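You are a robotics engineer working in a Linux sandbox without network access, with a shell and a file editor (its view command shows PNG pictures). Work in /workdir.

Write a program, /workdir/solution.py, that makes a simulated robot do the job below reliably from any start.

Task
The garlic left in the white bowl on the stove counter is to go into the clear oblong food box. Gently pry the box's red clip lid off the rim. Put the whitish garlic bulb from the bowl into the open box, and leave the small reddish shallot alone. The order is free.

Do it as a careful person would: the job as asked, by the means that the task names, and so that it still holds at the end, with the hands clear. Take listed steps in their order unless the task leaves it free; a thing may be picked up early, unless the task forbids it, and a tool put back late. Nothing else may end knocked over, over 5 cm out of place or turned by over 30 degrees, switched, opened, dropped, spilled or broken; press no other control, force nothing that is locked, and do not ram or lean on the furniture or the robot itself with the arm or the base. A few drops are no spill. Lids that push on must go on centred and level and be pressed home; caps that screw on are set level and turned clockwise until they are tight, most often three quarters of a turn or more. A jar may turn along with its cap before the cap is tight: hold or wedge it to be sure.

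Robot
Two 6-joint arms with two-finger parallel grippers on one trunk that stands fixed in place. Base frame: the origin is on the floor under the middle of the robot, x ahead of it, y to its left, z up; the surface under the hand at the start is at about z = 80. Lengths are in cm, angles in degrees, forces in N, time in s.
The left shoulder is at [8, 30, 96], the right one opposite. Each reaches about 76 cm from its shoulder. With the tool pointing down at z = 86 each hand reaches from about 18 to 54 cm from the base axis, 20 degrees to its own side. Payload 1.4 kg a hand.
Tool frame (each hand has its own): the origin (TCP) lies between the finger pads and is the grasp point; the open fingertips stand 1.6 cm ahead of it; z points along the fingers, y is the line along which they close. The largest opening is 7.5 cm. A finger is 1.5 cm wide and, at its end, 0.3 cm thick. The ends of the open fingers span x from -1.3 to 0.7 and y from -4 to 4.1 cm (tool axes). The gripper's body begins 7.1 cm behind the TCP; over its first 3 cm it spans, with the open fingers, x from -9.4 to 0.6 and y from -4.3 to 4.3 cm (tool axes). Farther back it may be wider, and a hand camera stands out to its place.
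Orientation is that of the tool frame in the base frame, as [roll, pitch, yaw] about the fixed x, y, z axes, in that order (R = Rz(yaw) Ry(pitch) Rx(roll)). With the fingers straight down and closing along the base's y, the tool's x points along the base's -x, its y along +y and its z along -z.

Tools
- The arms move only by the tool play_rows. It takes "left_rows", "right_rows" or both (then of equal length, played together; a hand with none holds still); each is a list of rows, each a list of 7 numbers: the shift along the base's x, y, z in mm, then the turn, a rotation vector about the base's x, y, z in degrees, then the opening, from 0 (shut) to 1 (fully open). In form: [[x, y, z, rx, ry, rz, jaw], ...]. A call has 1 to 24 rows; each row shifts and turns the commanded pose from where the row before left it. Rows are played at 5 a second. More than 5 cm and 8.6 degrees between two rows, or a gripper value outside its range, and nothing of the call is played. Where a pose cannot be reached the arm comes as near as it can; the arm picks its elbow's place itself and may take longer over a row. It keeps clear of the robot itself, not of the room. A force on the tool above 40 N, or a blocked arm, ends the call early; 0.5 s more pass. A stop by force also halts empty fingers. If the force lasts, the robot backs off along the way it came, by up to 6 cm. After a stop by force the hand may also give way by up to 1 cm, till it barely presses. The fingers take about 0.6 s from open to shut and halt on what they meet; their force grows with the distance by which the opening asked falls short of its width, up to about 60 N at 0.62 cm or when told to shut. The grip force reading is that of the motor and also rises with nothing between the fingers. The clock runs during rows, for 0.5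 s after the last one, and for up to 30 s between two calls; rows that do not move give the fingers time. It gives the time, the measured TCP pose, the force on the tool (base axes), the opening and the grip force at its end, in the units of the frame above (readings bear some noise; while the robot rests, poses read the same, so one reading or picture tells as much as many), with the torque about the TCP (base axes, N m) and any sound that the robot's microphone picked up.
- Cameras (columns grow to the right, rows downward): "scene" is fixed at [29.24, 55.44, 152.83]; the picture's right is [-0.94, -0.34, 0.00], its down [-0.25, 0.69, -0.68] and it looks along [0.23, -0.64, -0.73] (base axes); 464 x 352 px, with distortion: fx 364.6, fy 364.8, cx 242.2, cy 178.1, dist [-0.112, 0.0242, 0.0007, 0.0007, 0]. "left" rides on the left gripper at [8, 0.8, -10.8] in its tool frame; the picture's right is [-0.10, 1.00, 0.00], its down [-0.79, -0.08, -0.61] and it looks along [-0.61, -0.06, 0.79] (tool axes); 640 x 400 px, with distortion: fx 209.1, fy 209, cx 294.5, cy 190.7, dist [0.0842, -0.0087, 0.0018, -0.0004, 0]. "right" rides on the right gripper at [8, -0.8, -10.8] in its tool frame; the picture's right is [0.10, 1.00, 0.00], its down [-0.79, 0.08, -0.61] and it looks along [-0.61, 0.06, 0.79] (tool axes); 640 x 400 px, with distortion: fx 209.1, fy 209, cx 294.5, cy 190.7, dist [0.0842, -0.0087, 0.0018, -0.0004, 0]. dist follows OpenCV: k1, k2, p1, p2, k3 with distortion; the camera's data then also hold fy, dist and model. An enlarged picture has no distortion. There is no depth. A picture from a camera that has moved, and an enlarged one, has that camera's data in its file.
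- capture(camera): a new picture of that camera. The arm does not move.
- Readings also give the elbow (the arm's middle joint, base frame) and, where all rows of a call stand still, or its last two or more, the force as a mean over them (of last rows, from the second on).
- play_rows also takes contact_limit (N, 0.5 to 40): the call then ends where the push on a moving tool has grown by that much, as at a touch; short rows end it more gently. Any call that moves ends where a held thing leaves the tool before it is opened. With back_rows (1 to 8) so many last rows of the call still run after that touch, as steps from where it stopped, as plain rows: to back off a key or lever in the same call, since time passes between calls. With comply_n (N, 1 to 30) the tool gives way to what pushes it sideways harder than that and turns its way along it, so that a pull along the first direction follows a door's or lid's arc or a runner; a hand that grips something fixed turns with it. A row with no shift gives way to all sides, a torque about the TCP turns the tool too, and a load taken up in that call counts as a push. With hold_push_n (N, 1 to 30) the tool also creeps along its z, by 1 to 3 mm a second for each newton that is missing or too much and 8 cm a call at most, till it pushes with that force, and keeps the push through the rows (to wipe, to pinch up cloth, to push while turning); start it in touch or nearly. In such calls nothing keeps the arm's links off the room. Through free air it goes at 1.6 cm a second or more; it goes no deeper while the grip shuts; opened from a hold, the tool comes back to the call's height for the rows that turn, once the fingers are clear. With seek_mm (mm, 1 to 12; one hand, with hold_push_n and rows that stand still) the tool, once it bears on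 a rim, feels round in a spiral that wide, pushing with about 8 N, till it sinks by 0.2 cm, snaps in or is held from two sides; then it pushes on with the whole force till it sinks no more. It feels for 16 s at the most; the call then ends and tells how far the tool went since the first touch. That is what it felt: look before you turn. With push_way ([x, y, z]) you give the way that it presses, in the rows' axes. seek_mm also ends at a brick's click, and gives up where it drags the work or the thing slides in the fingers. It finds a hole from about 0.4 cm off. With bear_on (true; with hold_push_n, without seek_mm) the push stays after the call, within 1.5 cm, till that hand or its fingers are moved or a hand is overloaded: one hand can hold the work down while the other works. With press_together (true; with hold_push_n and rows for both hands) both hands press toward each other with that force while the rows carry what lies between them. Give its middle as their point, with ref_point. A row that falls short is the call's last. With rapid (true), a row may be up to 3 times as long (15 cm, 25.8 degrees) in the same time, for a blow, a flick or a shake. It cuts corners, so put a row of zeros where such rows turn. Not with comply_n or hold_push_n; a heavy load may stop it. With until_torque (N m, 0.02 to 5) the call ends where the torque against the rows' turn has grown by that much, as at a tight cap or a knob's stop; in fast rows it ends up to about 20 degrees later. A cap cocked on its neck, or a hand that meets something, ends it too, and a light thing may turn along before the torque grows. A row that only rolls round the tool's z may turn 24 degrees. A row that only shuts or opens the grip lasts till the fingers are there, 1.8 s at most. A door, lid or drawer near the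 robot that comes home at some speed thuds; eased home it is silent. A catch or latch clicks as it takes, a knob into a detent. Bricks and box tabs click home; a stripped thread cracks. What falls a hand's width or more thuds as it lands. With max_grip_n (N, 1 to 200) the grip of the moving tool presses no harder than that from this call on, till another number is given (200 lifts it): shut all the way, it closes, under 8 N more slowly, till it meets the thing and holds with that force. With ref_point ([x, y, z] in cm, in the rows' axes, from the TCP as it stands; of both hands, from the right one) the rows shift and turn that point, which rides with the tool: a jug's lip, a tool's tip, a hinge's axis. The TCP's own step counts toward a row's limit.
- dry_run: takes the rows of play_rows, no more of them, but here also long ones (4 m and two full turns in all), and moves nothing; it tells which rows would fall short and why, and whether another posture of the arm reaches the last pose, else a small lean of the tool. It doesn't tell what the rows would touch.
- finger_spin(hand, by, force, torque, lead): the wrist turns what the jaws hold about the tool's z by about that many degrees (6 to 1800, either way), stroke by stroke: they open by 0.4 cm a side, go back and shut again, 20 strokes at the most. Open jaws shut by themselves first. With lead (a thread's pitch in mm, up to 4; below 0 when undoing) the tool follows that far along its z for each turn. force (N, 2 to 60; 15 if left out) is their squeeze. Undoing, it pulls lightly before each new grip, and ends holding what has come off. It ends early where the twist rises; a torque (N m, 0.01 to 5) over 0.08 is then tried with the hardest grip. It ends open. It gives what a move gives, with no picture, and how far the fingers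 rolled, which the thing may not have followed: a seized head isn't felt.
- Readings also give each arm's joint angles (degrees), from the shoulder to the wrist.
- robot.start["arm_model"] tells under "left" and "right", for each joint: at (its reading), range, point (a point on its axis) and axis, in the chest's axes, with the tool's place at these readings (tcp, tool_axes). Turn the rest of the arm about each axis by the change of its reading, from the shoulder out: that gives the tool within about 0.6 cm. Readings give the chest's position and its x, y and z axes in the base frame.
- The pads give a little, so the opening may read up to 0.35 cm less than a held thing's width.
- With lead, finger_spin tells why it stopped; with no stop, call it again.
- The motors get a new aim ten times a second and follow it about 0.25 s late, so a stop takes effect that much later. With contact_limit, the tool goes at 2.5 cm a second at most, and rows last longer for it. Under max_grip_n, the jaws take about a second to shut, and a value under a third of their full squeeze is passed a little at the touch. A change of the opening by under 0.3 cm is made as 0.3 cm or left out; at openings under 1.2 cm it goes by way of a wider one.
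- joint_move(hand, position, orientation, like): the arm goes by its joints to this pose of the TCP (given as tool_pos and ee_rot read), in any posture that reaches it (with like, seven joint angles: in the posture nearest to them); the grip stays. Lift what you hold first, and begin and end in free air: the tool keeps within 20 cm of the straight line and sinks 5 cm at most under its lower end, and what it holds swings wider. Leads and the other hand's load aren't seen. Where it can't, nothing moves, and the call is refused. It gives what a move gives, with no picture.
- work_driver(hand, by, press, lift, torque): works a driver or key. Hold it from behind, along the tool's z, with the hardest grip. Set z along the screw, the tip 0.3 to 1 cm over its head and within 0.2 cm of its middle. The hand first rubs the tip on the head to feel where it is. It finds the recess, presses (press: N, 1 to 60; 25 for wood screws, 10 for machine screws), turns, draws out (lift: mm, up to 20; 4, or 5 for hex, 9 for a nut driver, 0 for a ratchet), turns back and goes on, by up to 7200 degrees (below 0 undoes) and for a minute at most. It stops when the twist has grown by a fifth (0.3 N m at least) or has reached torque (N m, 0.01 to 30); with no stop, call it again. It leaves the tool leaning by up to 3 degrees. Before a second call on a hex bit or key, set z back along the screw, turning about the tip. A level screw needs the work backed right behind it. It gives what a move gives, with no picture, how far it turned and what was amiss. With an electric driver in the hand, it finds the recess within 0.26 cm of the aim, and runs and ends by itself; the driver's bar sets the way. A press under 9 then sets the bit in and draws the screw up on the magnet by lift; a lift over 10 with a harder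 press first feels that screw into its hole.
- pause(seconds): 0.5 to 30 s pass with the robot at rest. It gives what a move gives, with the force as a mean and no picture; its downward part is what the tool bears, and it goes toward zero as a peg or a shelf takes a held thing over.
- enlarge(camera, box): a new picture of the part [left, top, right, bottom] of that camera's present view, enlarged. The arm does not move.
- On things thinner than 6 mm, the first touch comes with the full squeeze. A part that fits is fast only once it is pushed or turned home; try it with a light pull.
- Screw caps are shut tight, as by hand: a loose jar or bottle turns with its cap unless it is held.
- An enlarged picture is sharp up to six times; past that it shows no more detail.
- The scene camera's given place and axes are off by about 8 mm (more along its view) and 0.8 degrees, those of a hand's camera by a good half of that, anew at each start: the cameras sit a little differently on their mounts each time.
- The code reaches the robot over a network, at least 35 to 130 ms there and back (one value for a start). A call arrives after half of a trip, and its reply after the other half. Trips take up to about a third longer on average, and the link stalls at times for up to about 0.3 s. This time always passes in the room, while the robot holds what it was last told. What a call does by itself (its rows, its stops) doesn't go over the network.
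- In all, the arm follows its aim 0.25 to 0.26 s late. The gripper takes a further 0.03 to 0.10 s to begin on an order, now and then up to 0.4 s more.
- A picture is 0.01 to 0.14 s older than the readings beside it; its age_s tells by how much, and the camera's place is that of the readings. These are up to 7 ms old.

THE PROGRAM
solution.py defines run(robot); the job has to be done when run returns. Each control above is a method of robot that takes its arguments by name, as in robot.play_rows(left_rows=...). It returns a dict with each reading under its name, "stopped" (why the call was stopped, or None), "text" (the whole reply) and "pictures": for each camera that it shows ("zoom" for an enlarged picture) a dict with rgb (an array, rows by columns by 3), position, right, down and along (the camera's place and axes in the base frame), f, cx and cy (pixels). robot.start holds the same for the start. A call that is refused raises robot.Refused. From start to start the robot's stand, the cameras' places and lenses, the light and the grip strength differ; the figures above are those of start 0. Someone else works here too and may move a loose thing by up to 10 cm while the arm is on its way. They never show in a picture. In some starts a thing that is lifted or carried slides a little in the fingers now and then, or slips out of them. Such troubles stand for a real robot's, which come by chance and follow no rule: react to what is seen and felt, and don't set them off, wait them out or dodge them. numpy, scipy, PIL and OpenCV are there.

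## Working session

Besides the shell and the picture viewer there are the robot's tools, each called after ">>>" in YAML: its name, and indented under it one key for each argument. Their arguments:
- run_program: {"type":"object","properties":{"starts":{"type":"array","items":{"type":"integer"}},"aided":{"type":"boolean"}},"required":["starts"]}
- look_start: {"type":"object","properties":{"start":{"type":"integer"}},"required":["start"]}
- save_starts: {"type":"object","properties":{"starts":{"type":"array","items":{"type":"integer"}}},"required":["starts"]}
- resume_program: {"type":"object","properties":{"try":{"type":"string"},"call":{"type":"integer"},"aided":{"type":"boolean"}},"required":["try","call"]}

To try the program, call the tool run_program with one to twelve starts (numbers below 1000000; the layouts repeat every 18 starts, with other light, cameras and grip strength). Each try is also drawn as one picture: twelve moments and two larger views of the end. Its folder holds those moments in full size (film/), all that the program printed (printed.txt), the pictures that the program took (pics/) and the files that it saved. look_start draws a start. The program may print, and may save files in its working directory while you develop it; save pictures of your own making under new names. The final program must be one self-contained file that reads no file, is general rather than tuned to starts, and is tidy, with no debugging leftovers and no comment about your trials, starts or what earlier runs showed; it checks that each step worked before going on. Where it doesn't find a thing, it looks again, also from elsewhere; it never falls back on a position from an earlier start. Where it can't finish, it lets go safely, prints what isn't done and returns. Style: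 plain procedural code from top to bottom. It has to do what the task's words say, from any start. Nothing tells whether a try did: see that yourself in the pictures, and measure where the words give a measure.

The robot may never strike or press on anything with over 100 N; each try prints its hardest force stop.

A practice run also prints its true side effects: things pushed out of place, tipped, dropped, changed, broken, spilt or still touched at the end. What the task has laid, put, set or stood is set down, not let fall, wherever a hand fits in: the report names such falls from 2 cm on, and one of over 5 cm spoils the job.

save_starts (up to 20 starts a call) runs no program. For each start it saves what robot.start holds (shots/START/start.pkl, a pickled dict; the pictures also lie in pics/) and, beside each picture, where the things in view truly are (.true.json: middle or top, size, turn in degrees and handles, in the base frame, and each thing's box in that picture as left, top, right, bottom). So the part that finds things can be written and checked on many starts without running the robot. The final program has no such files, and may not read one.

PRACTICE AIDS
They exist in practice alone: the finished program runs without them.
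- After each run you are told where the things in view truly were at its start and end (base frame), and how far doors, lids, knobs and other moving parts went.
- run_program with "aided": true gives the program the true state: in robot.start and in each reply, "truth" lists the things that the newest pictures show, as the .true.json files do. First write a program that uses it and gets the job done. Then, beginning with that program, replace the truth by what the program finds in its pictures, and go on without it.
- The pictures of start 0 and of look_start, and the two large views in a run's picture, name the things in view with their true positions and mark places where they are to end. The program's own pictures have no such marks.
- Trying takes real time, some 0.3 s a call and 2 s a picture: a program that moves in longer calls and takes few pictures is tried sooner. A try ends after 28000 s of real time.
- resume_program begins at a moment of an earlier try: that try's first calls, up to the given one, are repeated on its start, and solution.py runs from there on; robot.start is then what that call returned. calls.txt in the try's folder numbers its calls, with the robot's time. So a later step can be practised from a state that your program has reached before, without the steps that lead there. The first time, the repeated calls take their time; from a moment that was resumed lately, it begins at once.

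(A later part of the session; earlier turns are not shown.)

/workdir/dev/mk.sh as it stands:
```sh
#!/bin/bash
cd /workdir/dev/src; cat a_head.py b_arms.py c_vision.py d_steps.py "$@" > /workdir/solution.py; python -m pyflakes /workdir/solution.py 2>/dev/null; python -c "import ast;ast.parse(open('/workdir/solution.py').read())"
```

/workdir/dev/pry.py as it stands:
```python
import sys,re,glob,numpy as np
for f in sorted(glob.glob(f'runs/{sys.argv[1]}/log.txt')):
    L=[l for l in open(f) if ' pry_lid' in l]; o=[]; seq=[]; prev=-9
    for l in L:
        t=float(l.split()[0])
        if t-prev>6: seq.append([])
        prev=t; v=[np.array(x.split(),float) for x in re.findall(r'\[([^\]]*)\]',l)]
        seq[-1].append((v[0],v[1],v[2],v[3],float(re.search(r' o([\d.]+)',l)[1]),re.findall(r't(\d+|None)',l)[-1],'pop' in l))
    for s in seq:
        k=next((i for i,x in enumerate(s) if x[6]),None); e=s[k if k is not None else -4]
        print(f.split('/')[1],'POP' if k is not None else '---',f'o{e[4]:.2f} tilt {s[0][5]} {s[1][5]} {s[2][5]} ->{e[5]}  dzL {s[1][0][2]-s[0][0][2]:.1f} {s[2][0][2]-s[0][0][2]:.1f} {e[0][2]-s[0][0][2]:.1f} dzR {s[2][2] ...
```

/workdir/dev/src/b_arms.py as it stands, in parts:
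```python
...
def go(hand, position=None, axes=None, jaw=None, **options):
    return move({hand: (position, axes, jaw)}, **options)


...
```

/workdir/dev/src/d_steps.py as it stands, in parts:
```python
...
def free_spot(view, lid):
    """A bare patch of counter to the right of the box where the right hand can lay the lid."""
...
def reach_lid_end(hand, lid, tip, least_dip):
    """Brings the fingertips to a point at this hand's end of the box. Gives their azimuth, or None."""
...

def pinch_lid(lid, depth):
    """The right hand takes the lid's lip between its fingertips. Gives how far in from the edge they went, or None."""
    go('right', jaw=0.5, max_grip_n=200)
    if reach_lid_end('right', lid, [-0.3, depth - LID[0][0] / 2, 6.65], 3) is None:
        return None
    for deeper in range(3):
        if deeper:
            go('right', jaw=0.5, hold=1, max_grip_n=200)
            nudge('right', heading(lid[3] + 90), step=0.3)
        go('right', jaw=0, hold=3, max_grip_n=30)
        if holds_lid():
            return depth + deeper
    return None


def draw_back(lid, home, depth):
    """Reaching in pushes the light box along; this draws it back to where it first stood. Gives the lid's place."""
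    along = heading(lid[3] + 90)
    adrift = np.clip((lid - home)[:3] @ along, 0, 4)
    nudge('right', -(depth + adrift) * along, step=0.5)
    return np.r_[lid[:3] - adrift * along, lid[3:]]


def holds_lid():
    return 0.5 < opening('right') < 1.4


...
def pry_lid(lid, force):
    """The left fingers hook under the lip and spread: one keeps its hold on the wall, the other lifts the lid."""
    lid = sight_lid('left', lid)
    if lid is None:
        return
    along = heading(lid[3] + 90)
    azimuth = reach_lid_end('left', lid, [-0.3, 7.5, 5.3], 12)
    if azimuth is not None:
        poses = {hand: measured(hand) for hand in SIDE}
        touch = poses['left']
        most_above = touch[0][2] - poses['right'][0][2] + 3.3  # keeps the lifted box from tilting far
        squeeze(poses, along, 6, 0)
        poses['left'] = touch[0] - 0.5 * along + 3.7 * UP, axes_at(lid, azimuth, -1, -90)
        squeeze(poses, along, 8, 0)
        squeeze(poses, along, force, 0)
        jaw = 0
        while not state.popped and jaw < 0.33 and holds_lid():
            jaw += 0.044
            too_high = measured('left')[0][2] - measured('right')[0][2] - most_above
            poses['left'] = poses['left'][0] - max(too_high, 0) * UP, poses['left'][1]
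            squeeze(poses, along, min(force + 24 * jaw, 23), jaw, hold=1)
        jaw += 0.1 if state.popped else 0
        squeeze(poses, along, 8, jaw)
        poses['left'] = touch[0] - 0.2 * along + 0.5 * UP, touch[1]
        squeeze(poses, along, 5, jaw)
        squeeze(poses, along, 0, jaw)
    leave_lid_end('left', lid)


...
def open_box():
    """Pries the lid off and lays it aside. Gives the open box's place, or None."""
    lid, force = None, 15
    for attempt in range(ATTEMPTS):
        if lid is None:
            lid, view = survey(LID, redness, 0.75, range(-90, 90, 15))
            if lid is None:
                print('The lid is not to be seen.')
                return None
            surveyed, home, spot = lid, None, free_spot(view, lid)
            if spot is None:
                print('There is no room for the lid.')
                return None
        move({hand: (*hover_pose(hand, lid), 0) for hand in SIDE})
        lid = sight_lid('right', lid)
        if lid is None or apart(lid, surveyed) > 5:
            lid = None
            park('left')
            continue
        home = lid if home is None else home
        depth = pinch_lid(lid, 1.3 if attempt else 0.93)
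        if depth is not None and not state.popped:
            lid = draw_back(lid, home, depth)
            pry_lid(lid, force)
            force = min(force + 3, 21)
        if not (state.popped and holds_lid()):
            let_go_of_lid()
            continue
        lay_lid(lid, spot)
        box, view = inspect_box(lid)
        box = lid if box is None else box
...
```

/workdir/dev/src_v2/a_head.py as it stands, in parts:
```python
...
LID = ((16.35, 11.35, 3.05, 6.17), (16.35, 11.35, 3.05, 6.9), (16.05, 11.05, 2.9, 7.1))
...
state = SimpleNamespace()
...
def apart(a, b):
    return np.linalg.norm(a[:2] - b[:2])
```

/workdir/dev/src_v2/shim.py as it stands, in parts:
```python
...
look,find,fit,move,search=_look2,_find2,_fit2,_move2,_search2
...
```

```bash
cd /workdir; grep -v -e '^look' runs/031_start31/log.txt | sed -n 8,62p | sed -e 's/ G\[.*//' -e 's/ L\[[^]]*\]y[-0-9.]*t/ Lt/' | cut -c1-170
```

```text
  find food box lid [ 2.   0.5  0.3  0.5 -3.7 -6.   0.1] [1.0]
9.6 pinch_lid r[ 42.2 -24.1  94.2] o3.81 F[-0.7  0.2  0.8]  B[ 46.5 -11.   83.4]y-90.0t0 Lt0
11.1 reach_lid_end r[ 47.7 -22.5  87. ] o3.81 F[-4.9  0.1  2.6]  B[ 46.5 -11.   83.4]y-90.0t0 Lt0
  fit food box lid [ 2.2  0.4 -0.3  0.5 -0.7 -3.1  0.4] d [ 0.2 -0.1 -0.6] [1.0]
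13.3 reach_lid_end r[ 48.  -19.3  86.9] o3.81 F[ 1.3 -0.7  0.4]  B[46.7 -8.6 83.4]y-90.0t0 Lt0
16.9 pinch_lid r[ 47.9 -19.2  86.7] o0.0 F[-0.9 -0.9  0.3]  B[46.7 -8.5 83.4]y-91.0t0 Lt0
18.3 pinch_lid r[ 47.9 -19.2  86.7] o3.81 F[-1.1 -0.2  0.7]  B[46.7 -8.5 83.4]y-91.0t0 Lt0
19.7 pinch_lid r[ 47.9 -18.4  86.8] o3.81 F[-1.  -1.1  1.7]  B[46.8 -7.6 83.4]y-91.0t0 Lt0
22.3 pinch_lid r[ 47.9 -18.2  86.7] o0.0 F[-0.1 -0.6 -0.8]  B[46.8 -7.5 83.4]y-91.0t0 Lt0
23.6 pinch_lid r[ 47.9 -18.2  86.7] o3.81 F[ 1.4 -0.6 -0.1]  B[46.8 -7.5 83.4]y-91.0t0 Lt0
25.0 pinch_lid r[ 48.  -17.4  86.7] o3.81 F[ 1.1 -0.7  1. ]  B[46.9 -6.6 83.4]y-92.0t0 Lt0
27.6 pinch_lid r[ 47.9 -17.4  86.6] o0.0 F[-1.2 -0.2  1.4]  B[46.9 -6.6 83.4]y-92.0t0 Lt0
29.0 let_go_of_lid r[ 47.9 -17.4  86.6] o2.19 F[-1.  -0.8  1. ]  B[46.9 -6.6 83.4]y-92.0t0 Lt0
30.4 let_go_of_lid r[ 46.5 -20.6  86. ] o2.19 F[ 1.8  1.9 -1.6]  B[46.9 -6.6 83.4]y-92.0t0 Lt0
31.8 let_go_of_lid r[ 46.9 -21.   93.3] o2.19 F[ 4.3 -1.6 -1.6]  B[46.9 -6.6 83.4]y-92.0t0 Lt0
33.1 open_box l[43.3  2.4 95.2] o0.0 F[-4.6 -0.1  1.5] r[ 43.6 -23.5  94.9] o0.0 F[-3.9  4.1 -0.8]  B[46.9 -6.6 83.4]y-92.0t0 Lt0
33.9 sight_lid r[ 43.6 -23.5  94.9] o0.0 F[-2.7  3.2  0.7]  B[46.9 -6.6 83.4]y-92.0t0 Lt0
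  find food box lid [ 1.8  0.4  0.1 -0.1 -3.3 -6.   0.1] [1.0]
35.1 sight_lid r[ 43.8 -19.4  94.5] o0.0 F[ 5.2 -3.5 -2. ]  B[46.9 -6.6 83.4]y-92.0t0 Lt0
  find food box lid [ 1.7  0.5 -0.5  0.5 -2.2 -6.6  0. ] [1.0]
38.1 park l[ 38.   29.8 100.1] o0.0 F[ 1.1 -1.1 -0.6]  B[46.9 -6.6 83.4]y-92.0t0 Lt0
41.4 survey r[ 43.1 -26.3 101.3] o0.0 F[-8.9 -0.7 -5.6]  B[46.9 -6.6 83.4]y-92.0t0 Lt0
  find food box lid [ 0.4  0.  -0.5 -1.  -1.1 -7.6  0. ] [0.0, 1.0]
45.3 open_box l[42.9  6.6 94.5] o0.0 F[-0.8  1.6  3. ] r[ 42.2 -19.4  94.3] o0.0 F[ 0.1 -0.7  3.1]  B[46.9 -6.6 83.4]y-92.0t0 Lt0
46.1 sight_lid r[ 42.2 -19.4  94.3] o0.0 F[-0.2 -0.9  2.1]  B[46.9 -6.6 83.4]y-92.0t0 Lt0
  find food box lid [ 1.8  0.4 -0.6 -0.  -2.2 -6.7  0.1] [1.0]
47.3 pinch_lid r[ 42.2 -19.5  94.3] o3.81 F[-1.3  0.1  0.9]  B[46.9 -6.6 83.4]y-92.0t0 Lt0
48.7 reach_lid_end r[ 47.9 -17.9  86.4] o3.81 F[-4.5 -1.5  4.6]  B[46.9 -6.6 83.4]y-92.0t0 Lt0
49.5 reach_lid_end r[ 48.1 -17.7  86.3] o3.81 F[-0.1 -1.8  1. ]  B[46.9 -6.6 83.4]y-92.0t0 Lt0
  fit food box lid [ 2.2  0.6 -1.2 -0.  -0.4 -6.5  0.5] d [ 0.4  0.3 -0.6] [1.0]
51.7 reach_lid_end r[ 47.9 -14.7  85.5] o3.81 F[-2.7 -2.   4.9]  B[47.  -4.7 83.4]y-93.0t0 Lt0
54.4 pinch_lid r[ 47.9 -14.6  85.5] o0.84 F[-2.8 -1.2  2.2]  B[47.  -4.6 83.5]y-94.0t1 Lt1
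55.6 draw_back r[ 47.9 -15.5  85.3] o0.84 F[-1.8  0.5  1.8]  B[47.  -5.3 83.5]y-94.0t1 Lt1
56.4 sight_lid l[43.6  6.7 94.2] o0.0 F[-3.   0.1  1.2]  B[47.  -5.3 83.5]y-94.0t1 Lt1
  find food box lid [ 1.4  0.3 -0.8 -3.7  1.6 -3.6  0.1] [1.0]
58.0 reach_lid_end l[48.4  6.8 85.3] o0.0 F[-5.2  0.8  4.4]  B[47.  -5.3 83.5]y-93.0t1 Lt1
58.9 reach_lid_end l[48.5  7.1 84.7] o0.0 F[-6.7  0.6  3.3]  B[47.  -5.3 83.5]y-93.0t1 Lt1
  fit food box lid [ 1.4 -0.1 -0.7 -3.7  1.2 -3.2 -0. ] d [-0.  -0.5  0. ] [1.0]
61.1 reach_lid_end l[48.1  4.5 84.9] o0.0 F[-2.2  0.9  2.6]  B[47.  -5.3 83.5]y-94.0t1 Lt1
62.1 pry_lid l[47.9  4.  85. ] o0.0 F[1.  4.3 0.6] r[ 47.8 -15.3  85.3] o0.84 F[ 0.1 -4.1  1.5]  B[47.  -5.3 83.5]y-94.0t1 Lt1
64.6 pry_lid l[48.   3.9 88.2] o0.0 F[-0.7  7.5  0.2] r[ 47.9 -15.3  85.2] o0.95 F[-0.1 -6.   0.1]  B[47.1 -4.8 85.2]y-93.0t13 Lt13
65.7 pry_lid l[47.9  3.8 88.3] o0.0 F[-0.4 13.9  2.3] r[ 47.8 -15.3  85.3] o0.95 F[ -0.8 -14.2   0.7]  B[47.1 -4.8 85.4]y-93.0t13 Lt13
66.8 pry_lid l[47.8  3.7 88.5] o0.38 F[-1.3 15.6  2. ] r[ 47.8 -15.3  85.1] o0.97 F[ -0.4 -15.3   0.2]  B[47.  -4.8 85.2]y-93.0t13 Lt13
67.9 pry_lid l[47.8  3.7 88.4] o0.57 F[-1.5 15.9  4. ] r[ 47.8 -15.3  85.1] o0.97 F[ -0.9 -14.9   0. ]  B[47.  -4.9 85.1]y-93.0t12 Lt12
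68.9 pry_lid l[47.8  3.7 88.1] o0.92 F[-1.1 17.9  3.9] r[ 47.7 -15.3  85.2] o0.95 F[ -2.8 -16.6   0.9]  B[47.  -4.9 84.9]y-93.0t10 Lt11
70.0 pry_lid l[47.7  3.6 88.1] o1.32 F[-1.  19.3  3.3] r[ 47.7 -15.2  85.2] o0.97 F[ -1.8 -18.   -0.2] pop B[47.  -5.  84.7]y-93.0t10 Lt11
71.4 pry_lid l[48.   3.8 88.1] o2.08 F[-2.9  9.6  4.3] r[ 47.9 -15.4  85.2] o0.95 F[-2.3 -7.4  2.6]  B[47.1 -5.1 84.6]y-93.0t9 Lt12
73.4 pry_lid l[47.6  3.8 85.8] o2.13 F[0.3 3.1 0.5] r[ 48.  -15.3  85.4] o0.89 F[-1.8 -3.5  0.8]  B[47.  -5.3 83.4]y-92.0t1 Lt4
74.5 pry_lid l[47.8  4.  85.8] o2.13 F[-1.6 -0.3 -0.4] r[ 48.  -15.6  85.4] o0.89 F[-0.4 -0.5  0.7]  B[47.  -5.3 83.4]y-92.0t0 Lt4
75.7 leave_lid_end l[48.4  8.1 86. ] o2.11 F[ 3.2 -1.2 -2.5]  B[47.  -5.3 83.4]y-92.0t0 Lt4
76.9 leave_lid_end l[44.4  8.4 93.6] o2.11 F[ 5.4  0.  -2.6]  B[47.  -5.3 83.4]y-92.0t0 Lt4
78.3 lay_lid r[ 47.9 -15.5  88.1] o0.89 F[ 2.3  0.3 -3.1]  B[46.9 -5.3 83.4]y-93.0t0 Lt4
79.9 lay_lid r[ 47.9 -18.3  94.4] o0.89 F[ 3.3  1.2 -2.5]  B[46.9 -5.3 83.4]y-93.0t0 Lt8
82.5 lay_lid r[ 43.6 -36.6  94.3] o0.89 F[-2.6  5.1 -0.5]  B[46.9 -5.3 83.4]y-93.0t0 Lt19
85.8 lay_lid r[ 43.7 -36.8  81.9] o1.0 F[-0.7 -0.4  2.7]  B[46.9 -5.3 83.4]y-93.0t0 Lt2
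```

```bash
cd /workdir; python - <<'E'
p='dev/src/d_steps.py'; s=open(p).read()
old=s[s.index("def pinch_lid("):s.index("def draw_back(")]
new='''def pinch_lid(lid, depth):
    """The right hand takes the lid's lip between its fingertips, this far in from its edge."""
    go('right', jaw=0.7, max_grip_n=200)
    if reach_lid_end('right', lid, [-0.3, depth - LID[0][0] / 2, 6.65], 3) is None:
        return False
    go('right', jaw=0, hold=4, max_grip_n=30)
    return holds_lid()


'''
s=s.replace(old,new)
s=s.replace("surveyed, home, spot = lid, None, free_spot(view, lid)","home, spot = lid, free_spot(view, lid)")
s=s.replace("apart(lid, surveyed) > 5","apart(lid, home) > 5")
old=s[s.index("        home = lid if home is None"):s.index("            lid = draw_back(")]
new='''        depth = 1.5 if attempt else 0.93
        if pinch_lid(lid, depth) and not state.popped:
'''
s=s.replace(old,new)
open(p,'w').write(s)
E
dev/mk.sh shim.py
python - <<'E'
import glob,re,numpy as np
for f in sorted(glob.glob('/workdir/runs/0[23]*/log.txt')):
    L=[l for l in open(f) if 'find food box lid [' in l or 'fit food box lid [' in l][:3]
    v=[np.array(re.search(r'\[([^\]]*)\]',l)[1].split(),float) for l in L]
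    if len(v)==3: print(f.split('/')[-2], (v[1]-v[0])[:2].round(1), (v[2]-v[1])[[2,4,5]].round(1),end=' | ')
E
```

```text
021_start3 [-1.2 -0.7] [0.  0.3 0.5] | 022_start0 [0.7 0.1] [-0.2  0.2  0.7] | 022_start1 [0.1 0.7] [0.  0.5 0.5] | 022_start4 [1.2 0.1] [-0.2  0.1  0.6] | 022_start5 [-0.2 -0.1] [-0.7  1.9  0. ] | 022_start7 [-0.2  0. ] [0.  0.3 0.6] | 022_start8 [ 0.6 -0.3] [-0.1 -0.1  0.8] | 023_start17 [ 0.5 -0.4] [0.  0.1 0.8] | 023_start2 [0.3 0. ] [-0.1  0.   0.8] | 023_start5 [-0.5 -0.2] [-0.7  1.9  0.3] | 024_start18 [ 0.5 -0.2] [-0.3  0.1  0.4] | 024_start19 [ 0.4 -0.3] [0.  0.3 0.5] | 024_start20 [0.4 0.2] [-0.1  0.2  0.7] | 024_start21 [-1.6 -0.2] [-0.3  0.5  0.4] | 024_start22 [1.4 0.5] [-0.3  1.   0.4] | 024_start23 [-0.2  0.1] [-0.1  1.2  0.7] | 026_start21 [-1.5 -0.2] [-0.3  0.5  0.5] | 026_start22 [1.5 0.4] [-0.3  1.   0.3] | 026_start24 [ 1.  -0.2] [0.  0.3 0.5] | 027_start18 [ 0.5 -0.3] [-0.4  0.1  0.5] | 027_start19 [ 0.5 -0.2] [0.1 0.3 0.4] | 027_start20 [0.4 0.1] [-0.1  0.2  0.5] | 027_start21 [-1.6 -0.2] [-0.3  0.4  0.7] | 028_start18 [ 0.5 -0.3] [-0.3  0.1  0.5] | 028_start19 [ 0.4 -0.3] [0.  0.3 0.5] | 028_start23 [-0.3  0.1] [-0.2  1.1  0.5] | 030_start31 [1.4 0.4] [-0.6  3.   3. ] | 030_start32 [-0.1 -1. ] [-0.1  1.4  2.6] | 031_start21 [-1.6 -0.2] [-0.3  0.5  0.7] | 031_start22 [1.4 0.4] [-0.4  1.   0.5] | 031_start31 [1.5 0.5] [-0.6  3.   2.9] | 031_start32 [-0.1 -1. ] [-0.3  1.4  1.4] | 
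```

>>> run_program:
  starts: [31,19,23]
  aided: true

```text
start 31: the program ran to its end; ended at 95 s after 66 calls; force stops 0; side effects: none; picture: runs/032_start31/film.png
truly, at the start (base frame, cm): food box middle [46.5, -11.0, 83.4], turned -90.0 degrees; garlic bulb middle [63.5, 6.4, 83.5], turned -90.0 degrees; shallot middle [42.5, 25.0, 81.7], turned -90.0 degrees; tomato sauce bottle middle [58.0, 31.2, 91.8], turned -90.0 degrees; food box lid middle [46.5, -11.0, 86.6], turned -90.0 degrees; sugar jar middle [63.0, 20.5, 90.7], turned -90.0 degrees; annatto oil bottle middle [66.0, -33.5, 91.8], turned -90.0 degrees; sugar jar lid middle [63.0, 20.5, 100.5], turned -90.0 degrees; stock powder jar middle [69.0, 35.8, 91.2], turned -90.0 degrees; pan lid middle [66.5, -13.6, 85.6], turned -90.0 degrees; brown plate middle [66.5, -13.6, 81.7], turned -90.0 degrees; stock powder jar lid middle [69.0, 35.8, 101.5], turned -90.0 degrees; serving bowl middle [63.5, 6.4, 83.6], turned -90.0 degrees; hob right zone button middle [60.0, 64.0, 86.0], slid to -0.0 (shut 0.0, open 0.2); salt jar middle [81.0, -39.3, 89.9], turned -90.0 degrees; salt jar lid middle [81.0, -39.3, 99.0], turned -90.0 degrees
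truly, at the end (base frame, cm): food box middle [46.1, -9.2, 83.4], turned -89.0 degrees; garlic bulb middle [46.6, -9.1, 82.5], turned -81.0 degrees; food box lid middle [45.3, -32.1, 80.5], turned -103.0 degrees; tomato sauce bottle middle [58.0, 31.2, 91.8], turned -90.0 degrees; sugar jar lid middle [63.0, 20.5, 100.5], turned -90.0 degrees; sugar jar middle [63.0, 20.5, 90.7], turned -90.0 degrees; annatto oil bottle middle [66.0, -33.5, 91.8], turned -90.0 degrees; stock powder jar lid middle [69.0, 35.8, 101.5], turned -90.0 degrees; stock powder jar middle [69.0, 35.8, 91.2], turned -90.0 degrees; pan lid middle [66.5, -13.6, 85.6], turned -90.0 degrees; brown plate middle [66.5, -13.6, 81.7], turned -90.0 degrees; serving bowl middle [63.5, 6.4, 83.6], turned -90.0 degrees; salt jar lid middle [81.0, -39.3, 99.0], turned -90.0 degrees; salt jar middle [81.0, -39.3, 89.9], turned -90.0 degrees
truly, parts that move: hob right zone button slides from 0 (shut) to 2 (open) mm: -0 at the start, -0 to -0 on the way, -0 at the end
33 pry_lid pop 1.62
Done: the lid is off and the garlic lies in the box.
t 95.3 looks 13

start 19: the program ran to its end; ended at 87 s after 62 calls; force stops 0; side effects: none; picture: runs/032_start19/film.png
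truly, at the start (base frame, cm): food box middle [46.5, -11.0, 83.4], turned -90.0 degrees; garlic bulb middle [63.5, 6.4, 83.5], turned -90.0 degrees; shallot middle [42.5, 25.0, 81.7], turned -90.0 degrees; tomato sauce bottle middle [58.0, 31.2, 91.8], turned -90.0 degrees; food box lid middle [46.5, -11.0, 86.6], turned -90.0 degrees; sugar jar middle [63.0, 20.5, 90.7], turned -90.0 degrees; annatto oil bottle middle [66.0, -33.5, 91.8], turned -90.0 degrees; sugar jar lid middle [63.0, 20.5, 100.5], turned -90.0 degrees; stock powder jar middle [69.0, 35.8, 91.2], turned -90.0 degrees; pan lid middle [66.5, -13.6, 85.6], turned -90.0 degrees; brown plate middle [66.5, -13.6, 81.7], turned -90.0 degrees; stock powder jar lid middle [69.0, 35.8, 101.5], turned -90.0 degrees; serving bowl middle [63.5, 6.4, 83.6], turned -90.0 degrees; hob right zone button middle [60.0, 64.0, 86.0], slid to -0.0 (shut 0.0, open 0.2); salt jar middle [81.0, -39.3, 89.9], turned -90.0 degrees; salt jar lid middle [81.0, -39.3, 99.0], turned -90.0 degrees
truly, at the end (base frame, cm): food box middle [46.3, -10.7, 83.4], turned -89.0 degrees; garlic bulb middle [46.5, -10.4, 82.5], turned -82.0 degrees; shallot middle [42.5, 25.0, 81.7], turned -90.0 degrees; food box lid middle [46.5, -32.9, 80.5], turned -116.0 degrees; tomato sauce bottle middle [58.0, 31.2, 91.8], turned -90.0 degrees; sugar jar lid middle [63.0, 20.5, 100.5], turned -90.0 degrees; sugar jar middle [63.0, 20.5, 90.7], turned -90.0 degrees; annatto oil bottle middle [66.0, -33.5, 91.8], turned -90.0 degrees; stock powder jar lid middle [69.0, 35.8, 101.5], turned -90.0 degrees; stock powder jar middle [69.0, 35.8, 91.2], turned -90.0 degrees; pan lid middle [66.5, -13.6, 85.6], turned -90.0 degrees; brown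 plate middle [66.5, -13.6, 81.7], turned -90.0 degrees; serving bowl middle [63.5, 6.4, 83.6], turned -90.0 degrees; salt jar lid middle [81.0, -39.3, 99.0], turned -90.0 degrees
truly, parts that move: hob right zone button slides from 0 (shut) to 2 (open) mm: -0 at the start, -0 to -0 on the way, -0 at the end
27 pry_lid pop 0.4
Done: the lid is off and the garlic lies in the box.
t 87.4 looks 13

start 23: the program ran to its end; ended at 91 s after 63 calls; force stops 0; side effects: none; picture: runs/032_start23/film.png
truly, at the start (base frame, cm): food box middle [51.5, -11.0, 83.4], turned -90.0 degrees; garlic bulb middle [68.5, 6.4, 83.5], turned -90.0 degrees; shallot middle [47.5, 25.0, 81.7], turned -90.0 degrees; food box lid middle [51.5, -11.0, 86.6], turned -90.0 degrees; tomato sauce bottle middle [63.0, 31.2, 91.8], turned -90.0 degrees; sugar jar middle [68.0, 20.5, 90.7], turned -90.0 degrees; annatto oil bottle middle [71.0, -33.5, 91.8], turned -90.0 degrees; sugar jar lid middle [68.0, 20.5, 100.5], turned -90.0 degrees; stock powder jar middle [74.0, 35.8, 91.2], turned -90.0 degrees; pan lid middle [71.5, -13.6, 85.6], turned -90.0 degrees; brown plate middle [71.5, -13.6, 81.7], turned -90.0 degrees; stock powder jar lid middle [74.0, 35.8, 101.5], turned -90.0 degrees; serving bowl middle [68.5, 6.4, 83.6], turned -90.0 degrees; hob right zone button middle [65.0, 64.0, 86.0], slid to -0.0 (shut 0.0, open 0.2)
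truly, at the end (base frame, cm): food box middle [50.9, -10.4, 83.4], turned -85.0 degrees; garlic bulb middle [50.3, -10.5, 82.5], turned -78.0 degrees; shallot middle [47.5, 25.0, 81.7], turned -90.0 degrees; food box lid middle [51.4, -31.9, 80.5], turned -109.0 degrees; tomato sauce bottle middle [63.0, 31.2, 91.8], turned -90.0 degrees; sugar jar lid middle [68.0, 20.5, 100.5], turned -90.0 degrees; sugar jar middle [68.0, 20.5, 90.7], turned -90.0 degrees; annatto oil bottle middle [71.0, -33.5, 91.8], turned -90.0 degrees; stock powder jar lid middle [74.0, 35.8, 101.5], turned -90.0 degrees; stock powder jar middle [74.0, 35.8, 91.2], turned -90.0 degrees; pan lid middle [71.5, -13.6, 85.6], turned -90.0 degrees; brown plate middle [71.5, -13.6, 81.7], turned -90.0 degrees; serving bowl middle [68.5, 6.4, 83.6], turned -90.0 degrees
truly, parts that move: hob right zone button slides from 0 (shut) to 2 (open) mm: -0 at the start, -0 to -0 on the way, -0 at the end
28 pry_lid pop 0.39
Done: the lid is off and the garlic lies in the box.
t 91.4 looks 13
```

```bash
cd /workdir; for s in 31 19 23; do grep -E 'reach_lid_end r|pinch_lid|draw_back' runs/032_start$s/log.txt | sed -n 2,7p | sed -e 's/ G\[.*//' -e 's/ L\[[^]]*\]y[-0-9.]*t/ Lt/' | cut -c1-140; echo; done; python dev/pry.py '03[12]*'; grep -E 'garlic|sight_box|take_from' runs/031_start22/log.txt | grep -v '^look' | sed -e 's/ B\[.*G\[/ G[/' | cut -c1-150
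```

```text
11.1 reach_lid_end r[ 47.8 -22.5  87.1] o5.24 F[-3.8 -0.4  3.3]  B[ 46.5 -11.   83.4]y-90.0t0 Lt0
look 3reach_lid_end right
13.3 reach_lid_end r[ 48.  -19.3  86.8] o5.24 F[ 0.2 -1.9  2.2]  B[46.6 -9.3 83.4]y-91.0t0 Lt0
17.3 pinch_lid r[ 48.  -19.3  86.8] o0.84 F[-1.4 -1.   1.7]  B[46.6 -9.2 84.1]y-90.0t6 Lt6
18.5 draw_back r[ 48.  -20.2  86.5] o0.84 F[-2.2  1.6  0.9]  B[46.6 -9.9 84. ]y-90.0t5 Lt5

10.6 reach_lid_end r[ 46.  -22.9  87.4] o5.3 F[-5.5  1.3  1.9]  B[ 46.5 -11.   83.4]y-90.0t0 Lt0
look 3reach_lid_end right
12.6 reach_lid_end r[ 46.  -19.9  87.7] o5.3 F[ 2.8 -1.8 -0.4]  B[ 46.5 -10.5  83.4]y-90.0t0 Lt0
15.8 pinch_lid r[ 46.  -19.8  87.5] o0.87 F[-0.4 -1.5  0.3]  B[ 46.5 -10.5  83.8]y-90.0t4 Lt4
16.7 draw_back r[ 45.9 -20.4  87.1] o0.87 F[ 0.2  2.9 -0.8]  B[ 46.4 -10.7  83.6]y-90.0t2 Lt2

10.7 reach_lid_end r[ 51.  -23.1  87.5] o5.29 F[-2.8 -0.3  3.1]  B[ 51.5 -11.   83.4]y-90.0t0 Lt0
11.5 reach_lid_end r[ 50.9 -23.   87.2] o5.29 F[-4.7 -0.4  3.5]  B[ 51.5 -11.   83.4]y-90.0t0 Lt0
look 3reach_lid_end right
13.6 reach_lid_end r[ 51.2 -20.1  87.3] o5.29 F[ 0.7 -1.5  1.3]  B[ 51.5 -10.2  83.4]y-90.0t0 Lt0
17.0 pinch_lid r[ 51.1 -20.   87. ] o0.85 F[ 0.1 -0.4  1.6]  B[51.5 -9.9 83.6]y-90.0t1 Lt1
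18.2 draw_back r[ 51.1 -20.6  86.7] o0.87 F[0.2 2.7 0.1]  B[ 51.3 -10.1  83.4]y-89.0t0 Lt0

031_start21 POP o1.29 tilt 0 15 16 ->17  dzL 3.2 3.6 3.0 dzR -0.3 -0.5 F 17
031_start22 POP o0.41 tilt 1 11 12 ->14  dzL 2.9 3.4 3.4 dzR 0.3 -0.2 F 14
031_start31 POP o1.32 tilt 1 13 13 ->11  dzL 3.2 3.3 3.1 dzR 0.0 -0.1 F 19
031_start32 POP o2.02 tilt 1 16 17 ->10  dzL 3.4 3.6 1.1 dzR -0.3 -0.2 F 11
032_start19 POP o0.40 tilt 2 6 7 ->8  dzL 2.2 2.6 2.7 dzR 0.3 -0.1 F 15
032_start23 POP o0.39 tilt 0 11 15 ->16  dzL 2.9 3.4 3.6 dzR -0.4 -0.3 F 16
032_start31 POP o1.62 tilt 4 7 9 ->3  dzL 2.9 3.4 2.3 dzR 0.1 0.0 F 18
  garlic [-0.6 -0.2] from centre [0. 0.] 0.41
59.8 take_from_bowl l[59.   7.7 92.5] o6.38 F[1.3 0.2 1.2]  G[63.5  6.4 83.5] 
60.5 take_from_bowl l[59.2  7.9 92.4] o6.38 F[-4.9  2.6  1.5]  G[63.5  6.4 83.5] 
63.7 grip_garlic l[63.2  6.3 83.1] o6.38 F[-15.1   5.5   0.7]  G[63.5  6.4 83.5] 
67.3 grip_garlic l[63.4  6.1 83.1] o4.06 F[-2.7 -0.2  1.4]  G[63.3  6.  83.5] 
69.5 grip_garlic l[59.2  7.9 91.1] o3.95 F[-11.8   4.3  -3.2]  G[59.2  7.8 89. ] 
71.9 sight_box l[49.3  5.4 91.6] o1.58 F[-2.6  1.  -0.3]  G[45.3  2.1 82.1]  STOP stopped in row 6 (left hand): the held thing left the tool; the comm
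  garlic [ -2.6 -17.5] from centre [-4.2 -5.7] 0.2
  garlic [16.3  4.9] from centre [-1.2  0.6] 0.07
85.0 take_from_counter l[ 43.2   5.1 100.6] o0.0 F[ 3.9 -2.2  2.3]  G[45.3  2.1 82.1] 
  garlic [-0.7 -0.5] from centre [-5.2  1.3] 0.99
86.2 take_from_counter l[38.9  6.2 97.8] o0.0 F[ 5.3 -2.5  3.2]  G[45.3  2.1 82.1] 
  garlic [-0.7 -0.5] from centre [0. 0.] 1.05
88.2 take_from_counter l[41.8  4.7 92.6] o6.33 F[-8.5  4.  -1.9]  G[45.3  2.1 82.1] 
89.0 take_from_counter l[42.   4.6 92.2] o6.33 F[-3.7  2.6 -0.6]  G[45.3  2.1 82.1] 
  garlic [-0.4 -0.2] from centre [0.3 0.3] 1.06
92.7 grip_garlic l[44.9  2.  82.3] o6.33 F[0.3 0.4 1. ]  G[45.3  2.1 82.1] 
95.9 grip_garlic l[45.2  2.  82. ] o4.14 F[-1.8  1.   1.1]  G[45.1  2.1 82.1] 
99.0 grip_garlic l[42.1  4.8 91.5] o1.47 F[-0.7  0.1  0.4]  G[39.7  6.8 82.1]  STOP stopped in row 8 (left hand): the held thing left the tool; the co
  garlic [  3.6 -23.3] from centre [-4.2 -5.4] 0.19
  garlic [21.9  0.5] from centre [-1.2  0.9] 0.07
111.7 take_from_counter l[ 43.7   4.3 100.7] o0.0 F[ 6.2 -4.   2.7]  G[39.7  6.8 82.1] 
  garlic [  7.9 -29.3] from centre [ -2.6 -22.1] 0.24
116.5 take_from_counter r[ 44.9  -9.5 100.8] o2.2 F[-0.3 -1.3 -0.7]  G[39.7  6.8 82.1] 
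  garlic [-1.2 -1.1] from centre [-13.6  11.1] 0.74
120.8 take_from_counter l[32.7 10.1 98. ] o0.0 F[ 5.3 -2.   3.2]  G[39.7  6.8 82.1] 
  garlic [ 0.6 -0.2] from centre [1.8 0.9] 0.95
122.9 take_from_counter l[36.8  8.9 91.5] o6.36 F[-3.4  1.9  0.1]  G[39.7  6.8 82.1] 
123.6 take_from_counter l[37.1  8.8 91.5] o6.36 F[-3.4 -0.1 -0.6]  G[39.7  6.8 82.1] 
  garlic [ 0.3 -0.2] from centre [-0.3  0. ] 0.91
127.8 grip_garlic l[40.   6.8 81.8] o6.36 F[-5.6  3.4  6. ]  G[39.7  6.8 82.1] 
130.9 grip_garlic l[40.4  6.9 81.8] o4.33 F[-0.7  0.8  5.6]  G[39.9  7.3 82.1] 
133.1 grip_garlic l[36.8  9.2 90.7] o4.33 F[ 2.4 -2.3 -1.3]  G[36.2  9.5 91. ] 
134.9 sight_box l[41.8  1.9 91.8] o4.33 F[ 1.5 -0.3  1.3]  G[41.3  2.6 91.8] 
137.3 set_garlic_down l[ 47.  -10.6  91.5] o4.26 F[-6.5  8.  -3.6]  G[ 46.4 -10.3  91.5] 
139.2 set_garlic_down l[ 47.2 -11.   89.9] o4.14 F[-7.9 12.4 -1.2]  G[ 46.5 -10.7  89.8] 
141.4 set_garlic_down l[ 47.3 -11.2  82.8] o4.14 F[-0.9  1.8  1.1]  G[ 46.7 -10.9  82.7] 
142.8 release_garlic l[ 47.3 -11.1  82.8] o5.25 F[-0.7  1.3  1.2]  G[ 47.2 -11.   82.5] 
144.8 release_garlic l[ 47.1 -10.5  91. ] o5.25 F[-0.9  1.6 -1.8]  G[ 47.2 -11.   82.5] 
  garlic [ 0.6 -0.1] from centre [0.3 0. ] 0.64
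```

```bash
cd /workdir; sed -i 's|depth - LID\[0\]\[0\] / 2, 6.65\]|depth - LID[0][0] / 2, 6.55]|; s|min(force + 24 \* jaw, 23)|min(force + 24 * jaw, 25)|' dev/src/d_steps.py; dev/mk.sh; cp solution.py dev/clean_v3.py; awk 'length>120{print FILENAME": "FNR}' solution.py; grep -n -E 'shim|truth|open\(' solution.py; sed -n '/^def pinch_lid/,/^def squeeze/p;/^def open_box/,/^# ---/p' solution.py
```

```text
def pinch_lid(lid, depth):
    """The right hand takes the lid's lip between its fingertips, this far in from its edge."""
    go('right', jaw=0.7, max_grip_n=200)
    if reach_lid_end('right', lid, [-0.3, depth - LID[0][0] / 2, 6.55], 3) is None:
        return False
    go('right', jaw=0, hold=4, max_grip_n=30)
    return holds_lid()


def draw_back(lid, home, depth):
    """Reaching in pushes the light box along; this draws it back to where it first stood. Gives the lid's place."""
    along = heading(lid[3] + 90)
    adrift = np.clip((lid - home)[:3] @ along, 0, 4)
    nudge('right', -(depth + adrift) * along, step=0.5)
    return np.r_[lid[:3] - adrift * along, lid[3:]]


def holds_lid():
    return 0.5 < opening('right') < 1.4


def squeeze(poses, along, force, jaw, **options):
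def open_box():
    """Pries the lid off and lays it aside. Gives the open box's place, or None."""
    lid, force = None, 15
    for attempt in range(ATTEMPTS):
        if lid is None:
            lid, view = survey(LID, redness, 0.75, range(-90, 90, 15))
            if lid is None:
                print('The lid is not to be seen.')
                return None
            home, spot = lid, free_spot(view, lid)
            if spot is None:
                print('There is no room for the lid.')
                return None
        move({hand: (*hover_pose(hand, lid), 0) for hand in SIDE})
        lid = sight_lid('right', lid)
        if lid is None or apart(lid, home) > 5:
            lid = None
            park('left')
            continue
        depth = 1.5 if attempt else 0.93
        if pinch_lid(lid, depth) and not state.popped:
            lid = draw_back(lid, home, depth)
            pry_lid(lid, force)
            force = min(force + 3, 21)
        if not (state.popped and holds_lid()):
            let_go_of_lid()
            continue
        lay_lid(lid, spot)
        box, view = inspect_box(lid)
        box = lid if box is None else box
        cover = covered_share(view, box)
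        if cover < 0.1:
            return box
        lid = find(view, redness(view), LID, place_at(*box[:2]), 8, 0.75, range(-45, 46, 15))
        if lid is None and cover < 0.6:
            print('The lid slipped out of the fingers and leans on the box.')
            return box
    print('The lid did not come off.')
    return None


# ---------------------------------------------------------------- the garlic
```

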